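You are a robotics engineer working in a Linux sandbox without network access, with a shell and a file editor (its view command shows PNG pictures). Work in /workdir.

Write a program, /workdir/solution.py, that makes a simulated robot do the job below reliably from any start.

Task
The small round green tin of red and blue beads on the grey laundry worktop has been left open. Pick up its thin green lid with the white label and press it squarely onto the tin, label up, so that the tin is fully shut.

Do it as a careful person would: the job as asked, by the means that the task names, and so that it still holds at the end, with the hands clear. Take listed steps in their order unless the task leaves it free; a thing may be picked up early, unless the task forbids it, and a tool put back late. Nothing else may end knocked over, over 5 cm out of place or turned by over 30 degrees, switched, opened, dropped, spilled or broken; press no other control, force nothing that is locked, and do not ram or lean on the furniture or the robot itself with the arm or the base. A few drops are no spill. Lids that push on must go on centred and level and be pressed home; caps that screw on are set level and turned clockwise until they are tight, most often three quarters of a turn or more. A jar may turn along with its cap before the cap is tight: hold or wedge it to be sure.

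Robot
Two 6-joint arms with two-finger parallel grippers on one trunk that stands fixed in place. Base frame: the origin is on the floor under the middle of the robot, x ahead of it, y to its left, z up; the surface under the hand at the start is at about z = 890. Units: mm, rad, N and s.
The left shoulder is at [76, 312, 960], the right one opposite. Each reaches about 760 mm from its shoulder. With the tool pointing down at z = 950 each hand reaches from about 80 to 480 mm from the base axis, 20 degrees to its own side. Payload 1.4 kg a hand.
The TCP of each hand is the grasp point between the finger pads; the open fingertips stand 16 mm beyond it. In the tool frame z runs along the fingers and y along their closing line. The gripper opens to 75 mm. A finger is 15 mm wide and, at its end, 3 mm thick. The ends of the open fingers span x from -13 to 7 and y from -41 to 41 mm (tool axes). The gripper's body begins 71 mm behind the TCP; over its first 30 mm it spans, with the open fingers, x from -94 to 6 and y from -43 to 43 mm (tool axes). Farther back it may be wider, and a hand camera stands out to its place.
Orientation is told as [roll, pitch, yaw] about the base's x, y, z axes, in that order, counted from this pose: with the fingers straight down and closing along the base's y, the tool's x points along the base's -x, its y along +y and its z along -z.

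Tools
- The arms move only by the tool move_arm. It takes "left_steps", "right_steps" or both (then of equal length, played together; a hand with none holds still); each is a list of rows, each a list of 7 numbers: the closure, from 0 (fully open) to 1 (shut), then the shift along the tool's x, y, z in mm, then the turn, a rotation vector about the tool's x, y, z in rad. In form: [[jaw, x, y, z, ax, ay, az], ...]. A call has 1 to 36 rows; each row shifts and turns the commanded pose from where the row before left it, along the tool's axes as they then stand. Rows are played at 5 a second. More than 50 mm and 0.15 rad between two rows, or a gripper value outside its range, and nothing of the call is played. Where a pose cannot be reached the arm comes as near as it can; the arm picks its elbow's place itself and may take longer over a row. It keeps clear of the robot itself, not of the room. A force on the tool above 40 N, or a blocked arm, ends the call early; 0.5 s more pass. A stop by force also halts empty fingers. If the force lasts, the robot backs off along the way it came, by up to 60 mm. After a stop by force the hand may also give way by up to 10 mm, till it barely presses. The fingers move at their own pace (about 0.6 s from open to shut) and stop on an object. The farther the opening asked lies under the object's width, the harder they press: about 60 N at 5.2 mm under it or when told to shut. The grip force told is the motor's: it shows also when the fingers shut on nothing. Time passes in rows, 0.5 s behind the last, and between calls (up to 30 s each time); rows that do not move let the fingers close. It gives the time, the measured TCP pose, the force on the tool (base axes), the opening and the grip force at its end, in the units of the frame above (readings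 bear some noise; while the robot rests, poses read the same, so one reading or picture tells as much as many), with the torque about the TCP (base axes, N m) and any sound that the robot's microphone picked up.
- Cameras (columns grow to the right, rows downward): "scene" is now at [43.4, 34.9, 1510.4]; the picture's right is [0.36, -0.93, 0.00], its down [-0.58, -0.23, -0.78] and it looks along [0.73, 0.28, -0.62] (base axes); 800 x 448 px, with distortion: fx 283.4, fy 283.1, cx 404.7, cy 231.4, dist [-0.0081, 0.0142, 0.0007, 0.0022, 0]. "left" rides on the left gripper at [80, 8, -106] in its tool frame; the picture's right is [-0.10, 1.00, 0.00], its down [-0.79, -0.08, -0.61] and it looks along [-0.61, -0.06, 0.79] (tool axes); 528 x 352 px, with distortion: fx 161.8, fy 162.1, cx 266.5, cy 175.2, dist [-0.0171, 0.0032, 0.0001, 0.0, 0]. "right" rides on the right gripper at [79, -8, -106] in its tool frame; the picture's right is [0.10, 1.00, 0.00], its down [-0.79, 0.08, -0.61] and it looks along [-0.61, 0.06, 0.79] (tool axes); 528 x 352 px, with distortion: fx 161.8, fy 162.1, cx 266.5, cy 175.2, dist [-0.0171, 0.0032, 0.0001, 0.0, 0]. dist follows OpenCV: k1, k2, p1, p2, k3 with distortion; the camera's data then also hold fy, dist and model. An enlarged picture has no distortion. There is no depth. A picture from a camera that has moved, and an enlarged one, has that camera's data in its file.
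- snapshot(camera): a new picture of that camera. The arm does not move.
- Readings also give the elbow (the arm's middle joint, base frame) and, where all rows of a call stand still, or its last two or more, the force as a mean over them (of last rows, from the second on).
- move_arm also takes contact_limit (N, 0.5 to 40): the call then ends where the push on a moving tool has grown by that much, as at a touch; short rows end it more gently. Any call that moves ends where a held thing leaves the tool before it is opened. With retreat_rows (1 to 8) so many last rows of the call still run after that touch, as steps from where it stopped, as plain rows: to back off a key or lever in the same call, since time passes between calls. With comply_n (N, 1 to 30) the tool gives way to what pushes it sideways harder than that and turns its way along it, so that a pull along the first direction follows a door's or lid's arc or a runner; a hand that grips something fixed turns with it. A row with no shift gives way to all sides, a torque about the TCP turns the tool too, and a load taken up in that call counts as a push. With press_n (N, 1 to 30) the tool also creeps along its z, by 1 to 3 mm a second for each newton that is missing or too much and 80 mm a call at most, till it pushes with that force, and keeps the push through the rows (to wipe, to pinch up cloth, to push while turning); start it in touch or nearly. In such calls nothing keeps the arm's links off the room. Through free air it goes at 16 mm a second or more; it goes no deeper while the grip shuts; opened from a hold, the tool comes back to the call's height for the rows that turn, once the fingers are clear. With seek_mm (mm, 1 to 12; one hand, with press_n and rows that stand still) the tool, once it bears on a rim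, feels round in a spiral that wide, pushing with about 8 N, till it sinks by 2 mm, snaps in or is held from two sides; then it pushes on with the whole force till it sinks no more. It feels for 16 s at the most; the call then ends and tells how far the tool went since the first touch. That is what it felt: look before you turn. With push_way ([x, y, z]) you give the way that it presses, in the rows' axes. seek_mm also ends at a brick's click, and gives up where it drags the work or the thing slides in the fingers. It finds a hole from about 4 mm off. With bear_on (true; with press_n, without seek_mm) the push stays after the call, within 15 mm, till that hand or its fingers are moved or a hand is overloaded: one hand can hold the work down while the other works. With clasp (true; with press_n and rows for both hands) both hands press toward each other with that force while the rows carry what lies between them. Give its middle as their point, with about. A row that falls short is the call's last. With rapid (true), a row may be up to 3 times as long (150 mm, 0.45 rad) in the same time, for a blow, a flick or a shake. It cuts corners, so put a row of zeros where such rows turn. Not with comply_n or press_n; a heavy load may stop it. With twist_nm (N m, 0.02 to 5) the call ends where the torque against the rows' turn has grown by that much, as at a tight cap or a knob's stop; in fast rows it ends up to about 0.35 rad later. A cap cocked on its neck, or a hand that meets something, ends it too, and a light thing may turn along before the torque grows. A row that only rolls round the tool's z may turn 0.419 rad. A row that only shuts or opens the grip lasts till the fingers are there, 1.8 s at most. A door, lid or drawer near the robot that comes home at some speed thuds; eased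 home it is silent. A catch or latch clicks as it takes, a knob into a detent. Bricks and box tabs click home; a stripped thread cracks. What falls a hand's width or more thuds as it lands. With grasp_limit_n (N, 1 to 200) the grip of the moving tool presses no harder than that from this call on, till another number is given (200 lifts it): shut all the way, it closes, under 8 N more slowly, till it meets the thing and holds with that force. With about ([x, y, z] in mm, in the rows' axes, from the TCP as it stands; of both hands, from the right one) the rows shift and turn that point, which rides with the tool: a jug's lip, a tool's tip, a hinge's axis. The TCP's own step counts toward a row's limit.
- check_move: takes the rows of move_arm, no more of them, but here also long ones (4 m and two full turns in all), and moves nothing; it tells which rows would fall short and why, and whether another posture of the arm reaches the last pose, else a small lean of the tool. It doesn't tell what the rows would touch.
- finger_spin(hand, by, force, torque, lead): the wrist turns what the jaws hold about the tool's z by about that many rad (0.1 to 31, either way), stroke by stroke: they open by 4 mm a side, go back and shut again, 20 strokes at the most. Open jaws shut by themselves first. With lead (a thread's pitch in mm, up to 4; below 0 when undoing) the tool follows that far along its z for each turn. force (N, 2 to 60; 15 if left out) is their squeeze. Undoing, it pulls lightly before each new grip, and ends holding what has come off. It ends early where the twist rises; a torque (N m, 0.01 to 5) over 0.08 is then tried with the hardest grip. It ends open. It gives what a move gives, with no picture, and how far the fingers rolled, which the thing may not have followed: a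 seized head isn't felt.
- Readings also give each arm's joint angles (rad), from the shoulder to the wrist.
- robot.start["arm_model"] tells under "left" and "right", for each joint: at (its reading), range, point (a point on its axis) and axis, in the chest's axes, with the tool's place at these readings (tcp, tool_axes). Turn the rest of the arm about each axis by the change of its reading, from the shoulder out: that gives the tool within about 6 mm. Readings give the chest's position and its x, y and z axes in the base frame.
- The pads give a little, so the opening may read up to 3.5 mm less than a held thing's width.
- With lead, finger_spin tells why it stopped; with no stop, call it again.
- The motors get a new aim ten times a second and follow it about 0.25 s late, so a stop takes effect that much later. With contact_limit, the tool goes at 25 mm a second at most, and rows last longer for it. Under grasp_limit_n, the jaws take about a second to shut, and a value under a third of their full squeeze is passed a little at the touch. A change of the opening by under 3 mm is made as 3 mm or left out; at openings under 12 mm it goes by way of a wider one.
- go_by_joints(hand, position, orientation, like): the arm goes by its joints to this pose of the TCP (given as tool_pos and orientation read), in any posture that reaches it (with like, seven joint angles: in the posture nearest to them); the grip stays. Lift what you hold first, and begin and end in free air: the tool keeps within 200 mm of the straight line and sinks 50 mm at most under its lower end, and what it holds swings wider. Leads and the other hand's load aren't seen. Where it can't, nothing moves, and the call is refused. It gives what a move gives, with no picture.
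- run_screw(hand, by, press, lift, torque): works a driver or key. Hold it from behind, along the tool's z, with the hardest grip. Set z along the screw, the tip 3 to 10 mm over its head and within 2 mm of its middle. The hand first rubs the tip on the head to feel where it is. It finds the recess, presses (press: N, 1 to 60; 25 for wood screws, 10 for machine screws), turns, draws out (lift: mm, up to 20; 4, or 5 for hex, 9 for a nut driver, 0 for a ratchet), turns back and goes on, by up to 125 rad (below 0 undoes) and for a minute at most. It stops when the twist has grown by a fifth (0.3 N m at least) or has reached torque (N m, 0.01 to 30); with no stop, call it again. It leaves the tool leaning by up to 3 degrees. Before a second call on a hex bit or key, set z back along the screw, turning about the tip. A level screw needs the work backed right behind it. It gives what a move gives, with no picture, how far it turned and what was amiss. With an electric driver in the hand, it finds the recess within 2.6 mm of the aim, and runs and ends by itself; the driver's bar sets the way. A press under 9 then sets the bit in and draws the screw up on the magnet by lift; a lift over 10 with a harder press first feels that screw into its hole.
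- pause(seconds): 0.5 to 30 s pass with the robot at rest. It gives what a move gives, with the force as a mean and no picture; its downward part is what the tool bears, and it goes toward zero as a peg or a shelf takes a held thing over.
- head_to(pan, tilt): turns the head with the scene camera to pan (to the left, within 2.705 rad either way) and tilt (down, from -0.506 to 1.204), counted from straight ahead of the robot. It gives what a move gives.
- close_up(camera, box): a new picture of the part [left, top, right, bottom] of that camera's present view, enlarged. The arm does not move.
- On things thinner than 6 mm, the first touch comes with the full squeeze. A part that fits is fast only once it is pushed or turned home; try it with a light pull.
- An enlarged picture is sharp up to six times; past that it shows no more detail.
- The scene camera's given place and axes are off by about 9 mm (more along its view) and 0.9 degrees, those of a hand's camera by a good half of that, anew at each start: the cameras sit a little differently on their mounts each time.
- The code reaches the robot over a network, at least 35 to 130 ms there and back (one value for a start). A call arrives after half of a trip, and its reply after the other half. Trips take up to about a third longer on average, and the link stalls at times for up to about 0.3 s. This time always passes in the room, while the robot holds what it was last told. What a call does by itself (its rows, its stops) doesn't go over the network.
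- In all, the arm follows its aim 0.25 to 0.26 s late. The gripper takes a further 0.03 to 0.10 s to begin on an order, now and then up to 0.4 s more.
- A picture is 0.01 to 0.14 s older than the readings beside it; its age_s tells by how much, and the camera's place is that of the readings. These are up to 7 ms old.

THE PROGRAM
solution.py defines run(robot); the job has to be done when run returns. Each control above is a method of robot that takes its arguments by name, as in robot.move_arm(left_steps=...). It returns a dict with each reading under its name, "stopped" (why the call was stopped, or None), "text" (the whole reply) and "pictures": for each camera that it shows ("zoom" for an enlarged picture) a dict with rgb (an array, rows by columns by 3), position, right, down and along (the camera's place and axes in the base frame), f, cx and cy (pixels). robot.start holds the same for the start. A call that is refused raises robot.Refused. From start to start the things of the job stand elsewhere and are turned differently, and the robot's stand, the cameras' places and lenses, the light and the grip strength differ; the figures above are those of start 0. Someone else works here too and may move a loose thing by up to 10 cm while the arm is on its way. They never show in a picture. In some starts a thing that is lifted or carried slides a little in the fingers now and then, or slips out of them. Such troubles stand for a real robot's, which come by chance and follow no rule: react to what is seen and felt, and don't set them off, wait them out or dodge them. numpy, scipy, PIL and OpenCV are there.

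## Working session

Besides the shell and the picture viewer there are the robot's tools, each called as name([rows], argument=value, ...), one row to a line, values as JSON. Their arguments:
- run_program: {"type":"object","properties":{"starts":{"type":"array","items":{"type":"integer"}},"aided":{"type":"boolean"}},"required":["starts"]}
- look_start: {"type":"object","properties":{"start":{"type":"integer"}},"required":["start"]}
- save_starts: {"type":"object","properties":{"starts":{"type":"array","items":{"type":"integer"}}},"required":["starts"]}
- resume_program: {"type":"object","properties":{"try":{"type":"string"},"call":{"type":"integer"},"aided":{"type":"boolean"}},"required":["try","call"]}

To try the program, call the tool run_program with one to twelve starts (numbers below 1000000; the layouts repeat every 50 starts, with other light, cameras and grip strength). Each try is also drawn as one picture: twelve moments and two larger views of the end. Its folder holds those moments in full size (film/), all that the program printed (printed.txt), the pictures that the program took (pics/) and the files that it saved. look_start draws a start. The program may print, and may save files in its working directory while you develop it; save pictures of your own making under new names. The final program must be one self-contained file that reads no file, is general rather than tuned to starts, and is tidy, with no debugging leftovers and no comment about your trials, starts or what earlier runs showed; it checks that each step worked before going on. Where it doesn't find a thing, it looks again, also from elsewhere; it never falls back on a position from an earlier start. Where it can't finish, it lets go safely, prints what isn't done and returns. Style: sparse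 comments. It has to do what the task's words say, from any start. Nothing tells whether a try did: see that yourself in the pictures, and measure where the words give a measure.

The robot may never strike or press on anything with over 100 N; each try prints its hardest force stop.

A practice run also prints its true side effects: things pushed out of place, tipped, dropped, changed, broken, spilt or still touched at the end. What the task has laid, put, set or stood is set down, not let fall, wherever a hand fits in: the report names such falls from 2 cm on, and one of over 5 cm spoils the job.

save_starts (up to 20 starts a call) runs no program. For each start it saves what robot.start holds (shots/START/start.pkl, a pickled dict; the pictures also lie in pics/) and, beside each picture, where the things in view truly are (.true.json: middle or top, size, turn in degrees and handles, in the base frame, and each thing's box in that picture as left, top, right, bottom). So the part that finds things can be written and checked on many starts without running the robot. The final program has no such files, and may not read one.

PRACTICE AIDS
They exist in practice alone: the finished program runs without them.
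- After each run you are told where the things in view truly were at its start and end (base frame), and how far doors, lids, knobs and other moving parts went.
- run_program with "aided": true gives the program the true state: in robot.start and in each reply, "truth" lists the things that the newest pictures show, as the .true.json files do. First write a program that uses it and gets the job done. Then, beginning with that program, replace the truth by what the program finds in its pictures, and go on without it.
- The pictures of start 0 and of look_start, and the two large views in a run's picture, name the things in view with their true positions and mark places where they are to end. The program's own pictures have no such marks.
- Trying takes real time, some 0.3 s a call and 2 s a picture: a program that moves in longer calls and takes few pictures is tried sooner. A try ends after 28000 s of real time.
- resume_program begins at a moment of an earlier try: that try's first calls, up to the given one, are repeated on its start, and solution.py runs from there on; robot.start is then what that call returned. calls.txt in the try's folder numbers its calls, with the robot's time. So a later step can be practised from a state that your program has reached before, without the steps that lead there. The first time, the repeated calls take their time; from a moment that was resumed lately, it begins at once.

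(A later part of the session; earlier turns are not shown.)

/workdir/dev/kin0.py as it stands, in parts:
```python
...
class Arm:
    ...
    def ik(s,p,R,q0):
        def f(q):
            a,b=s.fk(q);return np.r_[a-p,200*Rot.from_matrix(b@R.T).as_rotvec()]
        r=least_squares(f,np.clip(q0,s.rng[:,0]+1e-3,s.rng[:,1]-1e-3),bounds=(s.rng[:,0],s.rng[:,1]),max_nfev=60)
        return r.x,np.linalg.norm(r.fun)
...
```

```bash
cd /workdir; cat > solution.py <<'E'
import os, numpy as np
from scipy.spatial.transform import Rotation as Rot
D=np.diag([-1.,1,-1])
def ori(r,p,y): return Rot.from_euler('xyz',[r,p,y]).as_matrix()@D
def run(robot):
    print(os.getcwd(), os.path.exists('/workdir/dev/kin0.py'))
    s=robot.start
    print(s.keys()); print(s['truth'])
    st={'r':s}
    h='left'
    def pose(): return np.array(st['r'][h+'_tool_pos']),ori(*st['r'][h+'_orientation'])
    def go(p,R,jaw=0,step=25,**k):
        p0,R0=pose();d=np.array(p)-p0;w=Rot.from_matrix(R@R0.T).as_rotvec()
        n=max(1,int(np.ceil(max(np.linalg.norm(d)/step,np.linalg.norm(w)/.1))))
        rows=[]
        for i in range(n):
            Ri=Rot.from_rotvec(w*i/n).as_matrix()@R0
            rows.append([jaw,*(Ri.T@d/n),*(Ri.T@w/n)])
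        st['r']=robot.move_arm(**{h+'_steps':[[float(x) for x in r] for r in rows]},**k)
        p1,R1=pose()
        print('go',np.round(p,1),'err',np.round(p1-p,1),np.round(Rot.from_matrix(R1@R.T).as_rotvec(),3),st['r'][h+'_wrist_force'],st['r']['stopped'],st['r']['clock'],list(st['r']['pictures']))
    r=robot.head_to(pan=0.1,tilt=0.9);print(r['text'],r.keys(),list(r['pictures']))
    z=robot.close_up(camera='scene',box=[340,180,480,300]);print(z['text'],{k:(v if k!='rgb' else v.shape) for k,v in z['pictures']['zoom'].items()})
    yaw=np.arctan2(70-300,470-60)
    R=ori(0,-.5,yaw)
    go([450,85,980],R)
    print(st['r']['text'])
    for i in range(3):
        st['r']=robot.move_arm(left_steps=[[0,0,0,0,0,0,0]]);print(pose()[0],st['r']['left_orientation'])
    for i in range(3): go([450,85,980],R)
    robot.close_up(camera='scene',box=[240,130,440,300])
    go([460,76,925],R)
    go([460,76,925],R)
    z=robot.close_up(camera='left',box=[200,80,340,200]);print(z['text'],{k:(v if k!='rgb' else v.shape) for k,v in z['pictures']['zoom'].items()})
    print(z['truth'])
    print(robot.check_move(left_steps=[[0,-300,0,100,0,0,0]])['text'])
E
```

```text
(no output)
```

run_program(starts=[9], aided=true)

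```text
start 9: the program ran to its end; ended at 11 s after 14 calls; force stops 0; side effects: none; picture: runs/003_start9/film.png
truly, at the start (base frame, mm): small notions tin middle [515.0, 1.0, 899.0], turned -136.0 degrees; thimble middle [517.0, -200.0, 900.0], turned 90.0 degrees; sock middle [547.0, 395.0, 895.0], its own corners (two of the hem, then the upper outer ends) [[699.0, 513.0, 899.0], [497.0, 470.0, 892.0], [432.0, 232.0, 893.0], [511.0, 218.0, 894.0]], the middle of its top edge [576.0, 438.0, 892.0], 100% lying open; notions tin lid middle [470.0, 70.0, 892.0], turned 90.0 degrees; washing machine power button middle [304.0, -250.0, 760.0], slid to -0.0 (shut 0.0, open 2.0); washing machine start button middle [304.0, -355.0, 760.0], slid to -0.0 (shut 0.0, open 2.0); laundry capsule middle [795.0, -183.0, 898.0], turned 151.0 degrees; washing machine soap drawer middle [387.0, 86.0, 770.0], slid to 0.0 (shut 0.0, open 200.0); laundry capsule middle [793.0, -122.0, 899.0], turned 131.0 degrees; washing machine program dial middle [296.0, -95.0, 776.0], turned to -0.0 degrees (shut 0.0, open 315.0); laundry capsule middle [800.0, -57.0, 898.0], turned 111.0 degrees; laundry capsule middle [793.0, 0.0, 899.0], turned 90.0 degrees
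truly, at the end (base frame, mm): small notions tin middle [515.0, 1.0, 899.0], turned -136.0 degrees; notions tin lid middle [470.0, 70.0, 892.0], turned 90.0 degrees; washing machine soap drawer middle [387.0, 86.0, 770.0], slid to 0.0 (shut 0.0, open 200.0); thimble middle [517.0, -200.0, 900.0], turned 90.0 degrees; washing machine program dial middle [296.0, -95.0, 776.0], turned to -0.0 degrees (shut 0.0, open 315.0); sock middle [547.0, 395.0, 895.0], its own corners (two of the hem, then the upper outer ends) [[699.0, 513.0, 899.0], [497.0, 470.0, 892.0], [432.0, 232.0, 893.0], [511.0, 218.0, 894.0]], the middle of its top edge [576.0, 438.0, 892.0], 100% lying open; washing machine power button middle [304.0, -250.0, 760.0], slid to -0.0 (shut 0.0, open 2.0); washing machine start button middle [304.0, -355.0, 760.0], slid to -0.0 (shut 0.0, open 2.0); laundry capsule middle [793.0, 0.0, 899.0], turned 90.0 degrees; laundry capsule middle [795.0, -183.0, 898.0], turned 151.0 degrees; laundry capsule middle [800.0, -57.0, 898.0], turned 111.0 degrees; laundry capsule middle [793.0, -122.0, 899.0], turned 131.0 degrees; washer water valve middle [795.0, 120.0, 1078.0], turned to 0.0 degrees (shut 0.0, open 90.0)
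truly, parts that move: washing machine power button slides from 0 (shut) to 2 (open) mm: -0 at the start, -0 to -0 on the way, -0 at the end; washing machine start button slides from 0 (shut) to 2 (open) mm: -0 at the start, -0 to -0 on the way, -0 at the end; washing machine soap drawer slides from 0 (shut) to 200 (open) mm: 0 at the start, 0 to 0 on the way, 0 at the end; washing machine program dial turns from 0 (shut) to 315 (open) degrees: -0 at the start, -0 to -0 on the way, -0 at the end; washer water valve turns from 0 (shut) to 90 (open) degrees: 0 at the start, 0 to 0 on the way, 0 at the end

[{'name': 'small notions tin', 'centre': [515.0, 1.0, 899.0], 'size': [56.0, 55.0, 18.0], 'yaw': -136.0, 'tilt': 0, 'foot_top_z': [890.0, 908.0]}, {'name': 'notions tin lid', 'centre': [470.0, 70.0, 892.0], 'size': [60.0, 58.0, 5.0], 'yaw': 90.0, 'tilt': 0, 'foot_top_z': [890.0, 895.0]}, {'name': 'washing machine soap drawer', 'centre': [387.0, 86.0, 770.0], 'handles': [[282.0, 90.0, 751.0]], 'moves': 'slides', 'axis': [-1.0, 0.0, 0.0], 'now': 0.0, 'shut_open': [0.0, 200.0]}, {'name': 'thimble', 'centre': [517.0, -200.0, 900.0], 'size': [18.0, 18.0, 21.0], 'yaw': 90.0, 'tilt': 0, 'foot_top_z': [890.0, 911.0]}, {'name': 'washing machine program dial', 'centre': [296.0, -95.0, 776.0], 'handles': [[294.0, -95.0, 776.0]], 'moves': 'turns', 'axis': [1.0, 0.0, 0.0], 'pivot': [306.0, -95.0, 776.0], 'now': -0.0, 'shut_open': [0.0, 315.0]}, {'name': 'sock', 'centre': [547.0, 395.0, 895.0], 'corners': [[432.0, 232.0, 893.0], [511.0, 218.0, 894.0], [699.0, 513.0, 899.0], [639.0, 535.0, 895.0]], 'top_z': 903.0, 'own_corners': [[699.0, 513.0, 899.0], [497.0, 470.0, 892.0], [432.0, 232.0, 893.0], [511.0, 218.0, 894.0]], 'lies_open': 1.0, 'neck': [576.0, 438.0, 892.0]}, {'name': 'washing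 machine power button', 'centre': [304.0, -250.0, 760.0], 'handles': [[302.0, -250.0, 760.0]], 'moves': 'slides', 'axis': [1.0, 0.0, 0.0], 'now': -0.0, 'shut_open': [0.0, 2.0]}, {'name': 'washing machine start button', 'centre': [304.0, -355.0, 760.0], 'handles': [[302.0, -355.0, 760.0]], 'moves': 'slides', 'axis': [1.0, 0.0, 0.0], 'now': -0.0, 'shut_open': [0.0, 2.0]}, {'name': 'laundry capsule', 'centre': [793.0, 0.0, 899.0], 'size': [42.0, 36.0, 20.0], 'yaw': 90.0, 'tilt': 19, 'foot_top_z': [884.0, 915.0]}, {'name': 'laundry capsule', 'centre': [795.0, -183.0, 898.0], 'size': [42.0, 36.0, 20.0], 'yaw': 151.0, 'tilt': 21, 'foot_top_z': [881.0, 915.0]}, {'name': 'laundry capsule', 'centre': [800.0, -57.0, 898.0], 'size': [42.0, 36.0, 20.0], 'yaw': 111.0, 'tilt': 24, 'foot_top_z': [878.0, 918.0]}, {'name': 'laundry capsule', 'centre': [793.0, -122.0, 899.0], 'size': [42.0, 36.0, 20.0], 'yaw': 131.0, 'tilt': 25, 'foot_top_z': [880.0, 918.0]}, {'name': 'washer water valve', 'centre': [795.0, 120.0, 1078.0], 'moves': 'turns', 'axis': [0.0, 0.0, -1.0], 'pivot': [829.0, 120.0, 1078.0], 'now': 0.0, 'shut_open': [0.0, 90.0]}]
left hand would fall short: row 1 (row 1: the arm can't take that pose from this posture; short by 208.0 mm and 0.0 rad; no clear posture reaches the last pose from here)
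```

```bash
cd /workdir/runs/003_start9; ls . pics film; cat calls.txt | cut -c1-200; grep -v "^\[{" printed.txt | cut -c1-700
```

```text
.:
calls.txt
film
film.png
pics
printed.txt
solution.py

film:
00_0s.png
01_0s.png
02_6s.png
03_6s.png
04_6s.png
05_6s.png
06_11s.png
07_11s.png
08_11s.png
09_11s.png
10_11s.png
11_11s.png

pics:
000_left.json
000_left.png
000_right.json
000_right.png
000_scene.json
000_scene.png
002_zoom.json
002_zoom.png
011_zoom.json
011_zoom.png
015_zoom.json
015_zoom.png
1 1.2 s head_to
2 1.3 s close_up
3 4.1 s move_arm
4 4.8 s move_arm
5 5.6 s move_arm
6 6.4 s move_arm
7 7.2 s move_arm
8 8.0 s move_arm
9 8.7 s move_arm
10 8.8 s close_up
11 10.0 s move_arm
12 10.9 s move_arm
13 10.9 s close_up
14 11.0 s check_move
/workdir/runs/003_start9 True
dict_keys(['stopped', 'text', 'clock', 'left_tool_pos', 'left_orientation', 'left_wrist_force', 'left_moment', 'left_grip_width', 'left_grasp_force', 'left_joint angles', 'left_elbow', 'right_tool_pos', 'right_orientation', 'right_wrist_force', 'right_moment', 'right_grip_width', 'right_grasp_force', 'right_joint angles', 'right_elbow', 'chest position', 'chest axes', 'head pan, tilt', 'truth', 'pictures', 'arm_model'])
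clock: 1.2
left_tool_pos: [305.7, 302.5, 1033.0]
left_orientation: [0.005, -0.002, 0.002]
left_wrist_force: [-0.1, 0.0, 0.8]
left_moment: [0.0, -0.02, 0.03]
left_grip_width: 75.0
left_grasp_force: 0.1
left_joint angles: [-0.005, 0.084, 0.0, 1.525, 1.531, 1.576, -0.003]
left_elbow: [102.1, 299.9, 1223.0]
right_tool_pos: [496.7, -299.5, 1035.5]
right_orientation: [-0.009, -0.501, 0.009]
right_wrist_force: [-0.2, 0.3, 0.7]
right_moment: [0.01, 0.0, 0.02]
right_grip_width: 75.0
right_grasp_force: 0.0
right_joint angles: [0.003, 0.368, 0.0, 1.197, 1.075, 1.578, -0.005]
right_elbow: [175.0, -300.0, 1206.1]
chest position: [0.2, -0.0, 960.0]
chest axes: [[1.0, 0.0, 0.0], [0.0, 1.0, 0.0], [0.0, 0.0, 1.0]]
head pan, tilt: [0.098, 0.902] dict_keys(['stopped', 'text', 'clock', 'left_tool_pos', 'left_orientation', 'left_wrist_force', 'left_moment', 'left_grip_width', 'left_grasp_force', 'left_joint angles', 'left_elbow', 'right_tool_pos', 'right_orientation', 'right_wrist_force', 'right_moment', 'right_grip_width', 'right_grasp_force', 'right_joint angles', 'right_elbow', 'chest position', 'chest axes', 'head pan, tilt', 'truth', 'pictures']) []
3.73 times; it has an f, cx and cy of its own {'position': array([  36.9,    8.2, 1489.9]), 'right': array([ 0.0979, -0.9952,  0.    ]), 'down': array([-0.7805, -0.0768, -0.6204]), 'along': array([ 0.6174,  0.0607, -0.7843]), 'f': 1396.4, 'cx': 380.5, 'cy': 191.9, 'age_s': 0.016, 'rgb': (448, 800, 3)}
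go [450  85 980] err [-5.2  1.4  1.1] [0.002 0.014 0.005] [-2.3, 1.1, -1.2] None 4.1 []
clock: 4.1
left_tool_pos: [444.8, 86.4, 981.1]
left_orientation: [-0.006, -0.487, -0.503]
left_wrist_force: [-2.3, 1.1, -1.2]
left_moment: [0.01, 0.09, 0.07]
left_grip_width: 75.0
left_grasp_force: 0.1
left_joint angles: [0.504, 0.365, 0.0, 1.415, 0.873, 1.567, 0.003]
left_elbow: [159.9, 245.1, 1206.9]
right_tool_pos: [496.7, -299.6, 1035.5]
right_orientation: [-0.009, -0.501, 0.009]
right_wrist_force: [0.0, -0.4, 0.3]
right_moment: [0.0, -0.01, -0.03]
right_grip_width: 75.0
right_grasp_force: 0.1
right_joint angles: [0.003, 0.368, 0.0, 1.197, 1.075, 1.578, -0.005]
right_elbow: [175.0, -300.0, 1206.1]
left joints allow a turn about the tool's z of: [2.094, -2.094]
chest position: [0.2, -0.0, 960.0]
chest axes: [[1.0, 0.0, 0.0], [0.0, 1.0, 0.0], [0.0, 0.0, 1.0]]
head pan, tilt: [0.098, 0.902]
[444.7  86.1 981.1] [-0.006, -0.487, -0.505]
[444.7  86.  981.1] [-0.006, -0.487, -0.505]
[444.7  86.  981.2] [-0.005, -0.489, -0.504]
go [450  85 980] err [ 2.1 -1.5  2.2] [-0.007 -0.009 -0.002] [-0.7, 0.6, 1.2] None 7.2 []
go [450  85 980] err [ 1.6 -0.7  0.2] [-0.002 -0.008 -0.004] [-3.7, 2.0, -1.1] None 8.0 []
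go [450  85 980] err [ 1.6 -0.5  0.3] [-0.002 -0.008 -0.002] [1.5, -0.4, 1.1] None 8.7 []
go [460  76 925] err [-2.4  3.1  2. ] [0.002 0.    0.   ] [0.9, 0.2, 1.6] None 10.0 []
go [460  76 925] err [-1.3  1.5 -5.2] [0.007 0.016 0.   ] [-8.6, 3.9, -1.7] None 10.9 []
2.93 times; it has an f, cx and cy of its own {'position': array([358.8, 141.5, 977. ]), 'right': array([0.561 , 0.8267, 0.0438]), 'down': array([ 0.3214, -0.2663,  0.9087]), 'along': array([ 0.7629, -0.4957, -0.415 ]), 'f': 474.7, 'cx': 253.4, 'cy': 281.2, 'age_s': 0.039, 'rgb': (354, 528, 3)}
left hand would fall short: row 1 (row 1: the arm can't take that pose from this posture; short by 208.0 mm and 0.0 rad; no clear posture reaches the last pose from here)
```

View /workdir/runs/003_start9/pics/011_zoom.png

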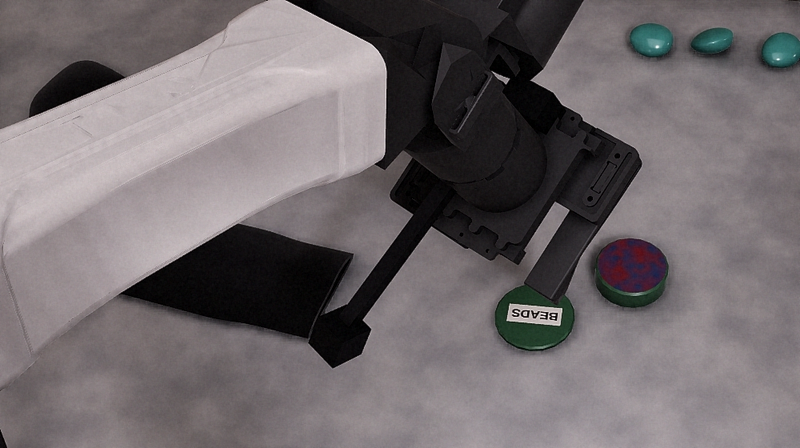

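View /workdir/runs/003_start9/pics/015_zoom.png

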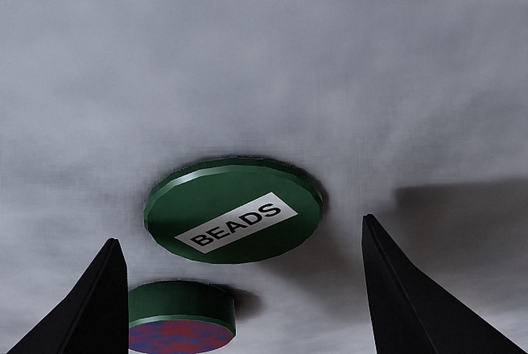

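View /workdir/runs/003_start9/film.png

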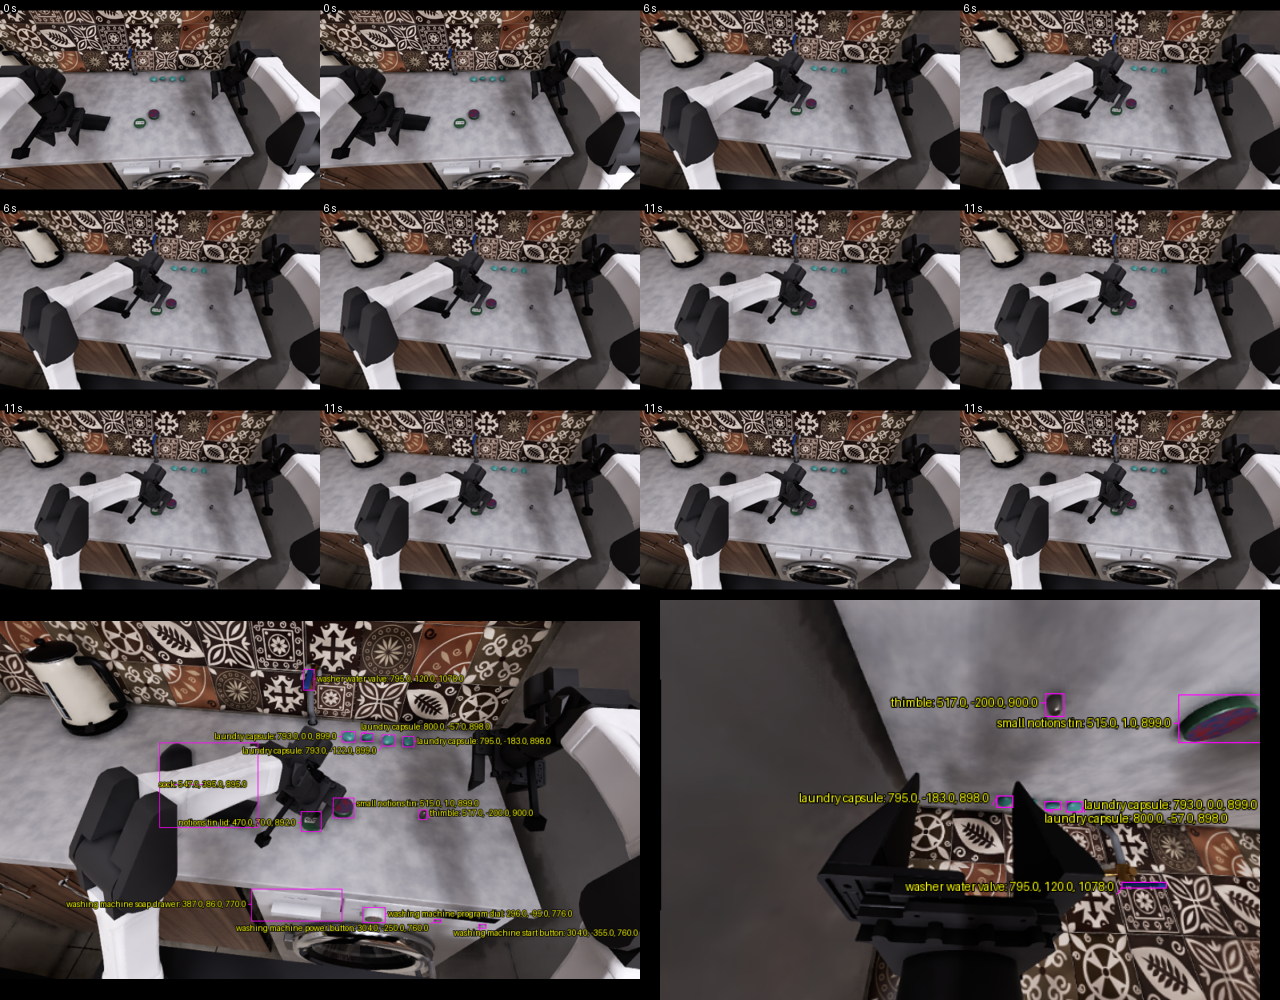

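```bash
cd /workdir; cat > dev/lib0.py <<'E'
import os, pickle, numpy as np
from scipy.spatial.transform import Rotation as Rot
D=np.diag([-1.,1,-1])
def ori(r,p,y): return Rot.from_euler('xyz',[r,p,y]).as_matrix()@D
class H:
    def __init__(s,robot,h):
        s.robot=robot;s.h=h;s.r=robot.start;s.cp,s.cR=s.pose();s.log=[];s.jaw=0
    def pose(s): return np.array(s.r[s.h+'_tool_pos']),ori(*s.r[s.h+'_orientation'])
    def path(s,pts,**k):
        rows=[]
        for p,R in pts:
            rows.append([s.jaw,*(s.cR.T@(p-s.cp)),*Rot.from_matrix(s.cR.T@R).as_rotvec()]);s.cp,s.cR=np.array(p,float),R
        s.r=s.robot.move_arm(**{s.h+'_steps':[[float(x) for x in r] for r in rows]},**k)
        s.log.append(dict(cp=s.cp,cR=s.cR,r={a:b for a,b in s.r.items() if a!='pictures'}))
        return s.r
    def cmd(s,p,R=None,step=25,**k):
        R=s.cR if R is None else R
        d=np.array(p)-s.cp;w=Rot.from_matrix(R@s.cR.T).as_rotvec()
        n=max(1,int(np.ceil(max(np.linalg.norm(d)/step,np.linalg.norm(w)/.1))))
        return s.path([(s.cp+d*i/n,Rot.from_rotvec(w*i/n).as_matrix()@s.cR) for i in range(1,n+1)],**k)
    def show(s,tag=''):
        p,R=s.pose()
        print(tag,np.round(s.cp,1),'meas',np.round(p,1),'err',np.round(p-s.cp,1),np.round(Rot.from_matrix(R@s.cR.T).as_rotvec(),3),s.r[s.h+'_wrist_force'],s.r[s.h+'_joint angles'],s.r['stopped'] or '')
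E
cat > solution.py <<'E'
import sys; sys.path.insert(0,'/workdir/dev')
from lib0 import *
def run(robot):
    a=H(robot,'left')
    yaw=np.arctan2(70-300,470-60)
    R=ori(0,-.5,yaw);c=np.array([470,70,960.])
    a.cmd(c,R);a.show()
    u=np.array([np.cos(yaw),np.sin(yaw),0]);v=np.array([-u[1],u[0],0]);z=np.array([0,0,1.])
    for nm,d in (('u',u),('v',v),('z',z)):
        for k in list(range(1,9))+list(range(7,-9,-1))+list(range(-7,1)):
            a.cmd(c+d*k*1.5);a.show(nm+str(k))
    rng=np.random.default_rng(0)
    for t in range(8):
        a.cmd(c+rng.normal(size=3)*15);a.cmd(c);a.show('direct')
        pts=[]
        for i in range(12):
            amp=(1-i/12)*(-1)**i
            pts+= [(c+amp*8*(u+v+z*.5),R)]
        a.path(pts+[(c,R)]);a.show('  dither')
    pickle.dump(a.log,open('log.pkl','wb'))
E
```

```text
(no output)
```

run_program(starts=[9])

```text
start 9: the program ran to its end; ended at 117 s after 121 calls; force stops 0; side effects: none; picture: runs/004_start9/film.png
truly, at the start (base frame, mm): small notions tin middle [515.0, 1.0, 899.0], turned -136.0 degrees; thimble middle [517.0, -200.0, 900.0], turned 90.0 degrees; sock middle [547.0, 395.0, 895.0], its own corners (two of the hem, then the upper outer ends) [[699.0, 513.0, 899.0], [497.0, 470.0, 892.0], [432.0, 232.0, 893.0], [511.0, 218.0, 894.0]], the middle of its top edge [576.0, 438.0, 892.0], 100% lying open; notions tin lid middle [470.0, 70.0, 892.0], turned 90.0 degrees; washing machine power button middle [304.0, -250.0, 760.0], slid to -0.0 (shut 0.0, open 2.0); washing machine start button middle [304.0, -355.0, 760.0], slid to -0.0 (shut 0.0, open 2.0); laundry capsule middle [795.0, -183.0, 898.0], turned 151.0 degrees; washing machine soap drawer middle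 [387.0, 86.0, 770.0], slid to 0.0 (shut 0.0, open 200.0); laundry capsule middle [793.0, -122.0, 899.0], turned 131.0 degrees; washing machine program dial middle [296.0, -95.0, 776.0], turned to -0.0 degrees (shut 0.0, open 315.0); laundry capsule middle [800.0, -57.0, 898.0], turned 111.0 degrees; laundry capsule middle [793.0, 0.0, 899.0], turned 90.0 degrees
truly, at the end (base frame, mm): small notions tin middle [515.0, 1.0, 899.0], turned -136.0 degrees; notions tin lid middle [470.0, 70.0, 892.0], turned 90.0 degrees; thimble middle [517.0, -200.0, 900.0], turned 90.0 degrees; washing machine soap drawer middle [387.0, 86.0, 770.0], slid to 0.0 (shut 0.0, open 200.0); washing machine program dial middle [296.0, -95.0, 776.0], turned to -0.0 degrees (shut 0.0, open 315.0); sock middle [547.0, 395.0, 895.0], its own corners (two of the hem, then the upper outer ends) [[699.0, 513.0, 899.0], [497.0, 470.0, 892.0], [432.0, 232.0, 893.0], [511.0, 218.0, 894.0]], the middle of its top edge [576.0, 438.0, 892.0], 100% lying open; washing machine power button middle [304.0, -250.0, 760.0], slid to -0.0 (shut 0.0, open 2.0); washing machine start button middle [304.0, -355.0, 760.0], slid to -0.0 (shut 0.0, open 2.0); laundry capsule middle [793.0, 0.0, 899.0], turned 90.0 degrees; laundry capsule middle [795.0, -183.0, 898.0], turned 151.0 degrees; washer water valve middle [795.0, 120.0, 1078.0], turned to 0.0 degrees (shut 0.0, open 90.0); laundry capsule middle [800.0, -57.0, 898.0], turned 111.0 degrees; laundry capsule middle [793.0, -122.0, 899.0], turned 131.0 degrees
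truly, parts that move: washing machine power button slides from 0 (shut) to 2 (open) mm: -0 at the start, -0 to -0 on the way, -0 at the end; washing machine start button slides from 0 (shut) to 2 (open) mm: -0 at the start, -0 to -0 on the way, -0 at the end; washing machine soap drawer slides from 0 (shut) to 200 (open) mm: 0 at the start, 0 to 0 on the way, 0 at the end; washing machine program dial turns from 0 (shut) to 315 (open) degrees: -0 at the start, -0 to -0 on the way, -0 at the end; washer water valve turns from 0 (shut) to 90 (open) degrees: 0 at the start, 0 to 0 on the way, 0 at the end
r [-1.   0.4  0.6] [-0.    -0.001  0.003] [3.8, -1.6, 2.2] [0.511, 0.471, 0.0, 1.349, 0.819, 1.574, 0.005] 
  dither [470.  70. 960.] meas [469.6  70.1 957.8] err [-0.4  0.1 -2.2] [-0.001  0.006 -0.001] [-1.2, 0.5, -1.3] [0.511, 0.48, 0.0, 1.347, 0.819, 1.569, 0.002] 
direct [470.  70. 960.] meas [468.5  68.3 957.2] err [-1.5 -1.7 -2.8] [-0.     0.007  0.001] [7.0, -4.6, 2.1] [0.515, 0.482, 0.0, 1.346, 0.82, 1.571, 0.007] 
  dither [470.  70. 960.] meas [469.4  70.4 960.3] err [-0.6  0.4  0.3] [-0.004  0.001  0.001] [-2.2, 1.9, 0.0] [0.51, 0.475, 0.0, 1.347, 0.82, 1.569, 0.002] 
direct [470.  70. 960.] meas [472.5  68.3 953.8] err [ 2.5 -1.7 -6.2] [-0.001  0.007 -0.002] [9.6, -4.4, 1.7] [0.51, 0.496, 0.0, 1.339, 0.813, 1.566, -0.002] 
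  dither [470.  70. 960.] meas [469.1  69.5 960.2] err [-0.9 -0.5  0.2] [-0.002  0.003 -0.001] [1.3, -0.5, 0.3] [0.513, 0.476, 0.0, 1.342, 0.824, 1.569, 0.003] 
direct [470.  70. 960.] meas [466.1  71.1 963.7] err [-3.9  1.1  3.7] [-0.005 -0.006  0.002] [-4.1, 1.1, -1.6] [0.513, 0.452, 0.0, 1.368, 0.813, 1.573, 0.005] 
  dither [470.  70. 960.] meas [469.5  70.2 959.3] err [-0.5  0.2 -0.7] [0.001 0.004 0.003] [-0.3, 0.0, -0.2] [0.511, 0.478, 0.0, 1.344, 0.822, 1.571, 0.003] 
direct [470.  70. 960.] meas [468.1  72.3 960.7] err [-1.9  2.3  0.7] [-0.004 -0.007  0.005] [-6.8, 2.9, -2.3] [0.51, 0.459, 0.0, 1.372, 0.805, 1.573, 0.002] 
  dither [470.  70. 960.] meas [470.7  69.6 960.8] err [ 0.7 -0.4  0.8] [-0.003  0.     0.002] [1.4, -1.5, 1.0] [0.51, 0.48, 0.0, 1.337, 0.824, 1.569, 0.002] 
direct [470.  70. 960.] meas [467.8  69.  957.3] err [-2.2 -1.  -2.7] [-0.     0.003  0.002] [-6.7, 2.7, -3.8] [0.515, 0.475, 0.0, 1.356, 0.813, 1.573, 0.005] 
  dither [470.  70. 960.] meas [469.2  70.2 958.7] err [-0.8  0.2 -1.3] [-0.001  0.002  0.001] [-1.2, 0.6, -0.6] [0.511, 0.476, 0.0, 1.351, 0.817, 1.569, 0.002] 
direct [470.  70. 960.] meas [468.5  72.2 954.8] err [-1.5  2.2 -5.2] [ 0.001  0.009 -0.001] [-5.4, 4.7, -2.9] [0.508, 0.476, 0.0, 1.363, 0.812, 1.566, -0.002] 
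  dither [470.  70. 960.] meas [469.3  70.  957.9] err [-0.7  0.  -2.1] [-0.001  0.003  0.002] [-1.4, 0.6, -1.0] [0.511, 0.476, 0.0, 1.351, 0.815, 1.569, 0.002] 
direct [470.  70. 960.] meas [470.5  70.2 954.1] err [ 0.5  0.2 -5.9] [0.006 0.017 0.002] [7.1, -4.7, 2.5] [0.51, 0.497, 0.0, 1.332, 0.833, 1.569, 0.002] 
  dither [470.  70. 960.] meas [468.7  70.8 956.5] err [-1.3  0.8 -3.5] [ 0.002  0.008 -0.   ] [0.6, 0.5, -1.1] [0.51, 0.48, 0.0, 1.353, 0.819, 1.569, 0.0]
```

```bash
cd /workdir/dev; python3 -c "import matplotlib; print(matplotlib.__version__)"; cat > an1.py <<'E'
import pickle,numpy as np
from kin0 import *
s=pickle.load(open('../shots/9/start.pkl','rb'))
A=Arm(s['arm_model']['left'],np.array(s['chest position']))
L=pickle.load(open('../runs/004_start9/log.pkl','rb'))
np.set_printoptions(linewidth=200,suppress=True)
q=np.array(L[0]['r']['left_joint angles'])[[0,1,3,4,5,6]]
yaw=np.arctan2(70-300,470-60);M=Rot.from_euler('z',yaw).as_matrix()
for i,l in enumerate(L[:97]):
    if i%2: continue
    qm=np.array(l['r']['left_joint angles'])[[0,1,3,4,5,6]]
    qc,e=A.ik(l['cp'],l['cR'],qm)
    c=np.array([470,70,960.])
    print(i,np.round(M.T@(l['cp']-c),1),np.round(M.T@(l['r']['left_tool_pos']-c),1),np.round((qc-qm)*1000).astype(int),np.round((qm-q)*1000).astype(int),np.round(M.T@l['r']['left_wrist_force'],1))
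E
python3 an1.py
```

```text
0 [ 0. -0.  0.] [-4.  -0.3  3.4] [  1  11  -1 -16   2 -10] [0 0 0 0 0 0] [0.7 0.3 0.5]
2 [ 3. -0.  0.] [ 0.  -0.7  1.9] [ 1  9 -4 -7  0 -9] [  0  14 -16  -2   2  -1] [-4.7  0.7 -1.6]
4 [ 6. -0.  0.] [4.3 0.6 3.1] [ 2 10 -5 -1  2 -7] [ -1  26 -35  -2   0  -3] [-9.4 -0.6 -3.5]
6 [ 9. -0.  0.] [ 7.5 -0.4  2.8] [  1  12 -10   6   0  -7] [  0  37 -49  -2   2  -3] [-10.1  -1.1  -3.6]
8 [12.  0.  0.] [10.8  0.1  2.8] [  2  12 -11   6   2  -7] [ -1  51 -68   5   0  -3] [-6.  -0.  -1.9]
10 [ 9. -0.  0.] [10.2  0.4  2. ] [ 2  0  6  0  2 -7] [ -1  49 -65   4   0  -3] [ 2.2 -0.9  1.7]
12 [ 6. -0.  0.] [ 6.8 -0.1 -2.3] [  2 -13  11  -7   2  -7] [ -1  49 -51   4   0  -3] [7.9 0.6 2.2]
14 [ 3. -0.  0.] [ 4.   1.1 -4.4] [  4 -19  15 -11   2  -5] [ -3  42 -35   2   0  -5] [ 8.4 -1.   3.2]
16 [0. 0. 0.] [ 0.8  0.1 -6. ] [  2 -20  13  -9   2  -5] [ -1  31 -14  -7   0  -5] [5.9 0.2 2.5]
18 [-3.  0.  0.] [-2.5  0.1 -5.7] [  2 -18   9  -6   2  -5] [ -1  16   8 -16   0  -5] [5.  0.2 0.8]
20 [-6.  0.  0.] [-6.2  0.5 -5.7] [  2 -15   3  -4   2  -5] [ -1   0  33 -23   0  -5] [ 5.3 -1.4  0.8]
22 [-9.  0.  0.] [-8.8 -0.  -5.9] [  1 -17   7  -5   2  -5] [  0 -10  47 -28   0  -5] [ 4.8 -0.2  1. ]
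24 [-12.  -0.   0.] [-12.6  -0.1  -5.1] [  2 -15   5  -5   2  -5] [ -1 -24  66 -33   0  -5] [ 9.5 -0.   1.7]
26 [-9.  0.  0.] [-12.4  -0.2  -5.4] [  1  -4 -12  -2   2  -5] [  0 -23  66 -31   0  -5] [-1.6  0.1 -1.3]
28 [-6.  0.  0.] [-7.8 -0.7 -0.1] [  1   8 -11   4   0  -5] [  0 -23  47 -31   2  -5] [-7.6 -0.2 -3.1]
30 [-3.  0.  0.] [-4.6 -0.   2.3] [  2  14 -12   6   2  -5] [ -1 -16  29 -28   0  -5] [-5.3 -0.1 -2.2]
32 [0. 0. 0.] [-0.2 -0.3  4. ] [ 1  9  1  0  2 -5] [  0   2  -2 -16   0  -5] [-5.5  0.  -0.7]
34 [0. 3. 0.] [-0.   1.7  3.9] [-3  9  1  0 -1 -8] [ -3   2  -2 -16   0  -8] [-1.8 -0.7 -0.4]
36 [0. 6. 0.] [-0.2  3.6  3.7] [-5  9  0  1 -5 -9] [ -8   2  -2 -16   0 -13] [-2.  -1.   1.3]
38 [0. 9. 0.] [-0.2  6.9  4. ] [-5  9  0  1 -5 -9] [-15   2  -2 -16  -3 -19] [-1.  -0.6  0.5]
40 [ 0. 12.  0.] [-0.1 10.2  3.6] [-5  8  0  1 -4 -8] [-22   3  -2 -16  -7 -26] [-2.1 -0.7  0.6]
42 [0. 9. 0.] [-0.3  9.6  3.3] [ 2  8  0  1 -1 -2] [-22   3  -2 -16  -7 -26] [-1.7 -0.9  0.8]
44 [0. 6. 0.] [-0.1  7.7  3.1] [4 8 0 1 2 2] [-17   3  -2 -16  -7 -24] [-2.2  0.9  1. ]
46 [0. 3. 0.] [0.  4.7 2.7] [6 6 1 0 4 4] [-12   5  -2 -16  -5 -20] [-3.   1.3  1.4]
48 [0. 0. 0.] [0.  0.4 2.9] [4 6 1 0 5 3] [ -3   5  -2 -16  -3 -13] [-3.2  1.1 -0.5]
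50 [-0. -3.  0.] [ 0.1 -3.   3. ] [2 6 1 0 7 1] [  6   5  -2 -16  -2  -5] [-2.1  0.4 -0.6]
52 [-0. -6.  0.] [-0.1 -5.3  2.8] [4 6 0 1 7 3] [ 11   5  -2 -16   2   0] [-0.3  0.7  1.6]
54 [-0. -9.  0.] [-0.1 -8.9  2.9] [2 6 0 1 7 3] [ 20   5  -2 -16   5   6] [-2.9  0.5 -1.7]
56 [ -0. -12.   0.] [ -0.2 -10.8   3.1] [ 6  6 -1  1  6  4] [ 23   5  -2 -16   9  11] [-2.   0.6  0. ]
58 [-0. -9.  0.] [-0.1 -9.7  3. ] [1 6 0 1 5 0] [ 21   5  -2 -16   7   9] [-2.6  0.5 -0.5]
60 [-0. -6.  0.] [-0.  -7.9  2.8] [-3  6  0  1  2 -4] [ 18   5  -2 -16   7   7] [-5.6 -0.  -1.3]
62 [-0. -3.  0.] [ 0.1 -4.7  2.6] [-3  6  3 -2 -2 -8] [ 11   5  -4 -14   7   4] [-4.3 -0.9 -1.3]
64 [0. 0. 0.] [-0.  -1.6  2.5] [-3  6  3 -2 -3 -7] [  4   5  -4 -14   5  -3] [-0.4 -0.3 -0.3]
66 [0. 0. 3.] [-0.7  0.1  2.8] [ 1  6 -9  6 -3 -5] [  0   5  -4 -10   5  -5] [-3.2  0.2 -1.8]
68 [0. 0. 6.] [-0.4 -0.1  6.1] [ 1  6 -7  8 -3 -5] [  0   5 -18   0   5  -5] [-4.7 -0.1 -1.8]
70 [0. 0. 9.] [-0.7 -0.3  8.1] [ -1   6 -10  10  -3  -5] [  2   5 -27  10   5  -5] [-3.9 -0.6 -1. ]
72 [ 0.  0. 12.] [-1.2 -0.3 10.3] [ -1   4 -15  11  -3  -5] [  2   7 -35  21   5  -5] [-8.8 -0.8 -3.6]
74 [0. 0. 9.] [-1.2 -0.2 10.3] [ 1  6 -2 -1 -3 -5] [  0   5 -35  21   5  -5] [-3.1  0.2 -0.5]
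76 [0. 0. 6.] [-0.8 -0.4  9.2] [-1  6  5 -6 -3 -5] [  2   5 -30  14   5  -5] [ 2.4 -0.5  2.1]
78 [0. 0. 3.] [-0.6 -0.2  6. ] [-1  4  5 -6 -3 -5] [  2   7 -18   2   5  -5] [-1.2  0.8  0.9]
80 [0. 0. 0.] [ 0.4 -0.3  4.4] [-1  4 10 -7 -3 -5] [  2   7 -11  -9   5  -5] [ 0.1 -0.6  1.5]
82 [ 0.  0. -3.] [ 0.1 -0.2  1.3] [ 1  4  9 -6 -3 -5] [  0   7   1 -21   5  -5] [ 1.5 -0.3  1.8]
84 [ 0.  0. -6.] [-0.6 -0.7 -1.9] [-1  6  8 -9 -3 -5] [  2   5  14 -30   5  -5] [1.  0.2 1.2]
86 [ 0.  0. -9.] [-0.5 -0.3 -5.1] [-1  7  7 -9 -3 -5] [  2   5  26 -42   5  -5] [ 1.  -0.1  1.8]
88 [  0.   0. -12.] [ 0.1 -0.4 -7.8] [-1  5  6 -4 -3 -5] [  2   7  38 -58   5  -5] [1.9 0.5 1.9]
90 [ 0.  0. -9.] [-0.1  0.  -7.8] [ 1  5 -5  5 -3 -5] [  0   7  38 -56   5  -5] [-2.2 -0.4 -1.7]
92 [ 0.  0. -6.] [-0.7 -0.2 -6.2] [ 1  4 -7  6 -3 -5] [  0   7  29 -45   5  -5] [-5.5 -0.9 -2.8]
94 [ 0.  0. -3.] [-1.   0.1 -4.8] [  1   4 -14  11  -3  -3] [  0   7  24 -38   5  -7] [-3.8 -0.5 -2.6]
96 [0. 0. 0.] [-2.  -0.1 -2.9] [  1   4 -16   8  -3  -3] [  0   7  15 -24   5  -7] [-3.9 -0.1 -2.3]Traceback (most recent call last):
  File "<string>", line 1, in <module>
    import matplotlib; print(matplotlib.__version__)
    ^^^^^^^^^^^^^^^^^
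ModuleNotFoundError: No module named 'matplotlib'
```

```bash
cd /workdir; cat > solution.py <<'E'
import sys; sys.path.insert(0,'/workdir/dev')
from lib0 import *
def run(robot):
    T={t['name']:t for t in robot.start['truth']}
    lid=np.array(T['notions tin lid']['centre']);tin=np.array(T['small notions tin']['centre'])
    best=min((max(np.linalg.norm(x[:2]-[60,y]) for x in (lid,tin)),h,y) for h,y in (('left',300),('right',-300)))
    h,y=best[1:];th=np.radians(np.clip((best[0]-580)/4.5+30,25,42))
    a=H(robot,h);out=[]
    nom=robot.start['pictures'][h]
    p0,R0=a.pose();camp=R0.T@(nom['position']-p0);camR=R0.T@np.c_[nom['right'],nom['down'],nom['along']]
    def zoom(tag,P,w):
        p,R=a.pose();c=camR.T@(R.T@(P-p)-camp);u=nom['f']*c[:2]/c[2]+[nom['cx'],nom['cy']]
        w=max(88,w*nom['f']/c[2])
        z=robot.close_up(camera=h,box=[int(u[0]-w/2),int(u[1]-w/3),int(u[0]+w/2),int(u[1]+w/3)])
        out.append(dict(tag=tag,pic=z['pictures']['zoom'],r={k:v for k,v in z.items() if k!='pictures'},h=h,jaw=a.jaw))
    if a.cp[2]<1000: a.cmd(a.cp+[-10,0,1000-a.cp[2]])
    for nm,P in (('lid',lid),('tin',tin)):
        yaw=np.arctan2(P[1]-y,P[0]-60);u=np.array([np.cos(yaw),np.sin(yaw),0]);R=ori(0,-th,yaw)
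        a.cmd(P-u*25+[0,0,85],R);a.show()
        zoom(nm+'_hi',P,130)
        if nm=='lid':
            for j in (0,.25,.6,1):
                a.jaw=j;a.cmd(a.cp);p,Rm=a.pose();zoom('fing',p+Rm@[0,0,8],110)
            a.jaw=0;a.cmd(a.cp)
        a.cmd(P-u*15+[0,0,45],R);a.show()
        zoom(nm+'_lo',P,105)
        a.cmd(P-u*25+[0,0,85],R)
    pickle.dump(dict(out=out,start=robot.start),open('log.pkl','wb'))
E
```

```text
(no output)
```

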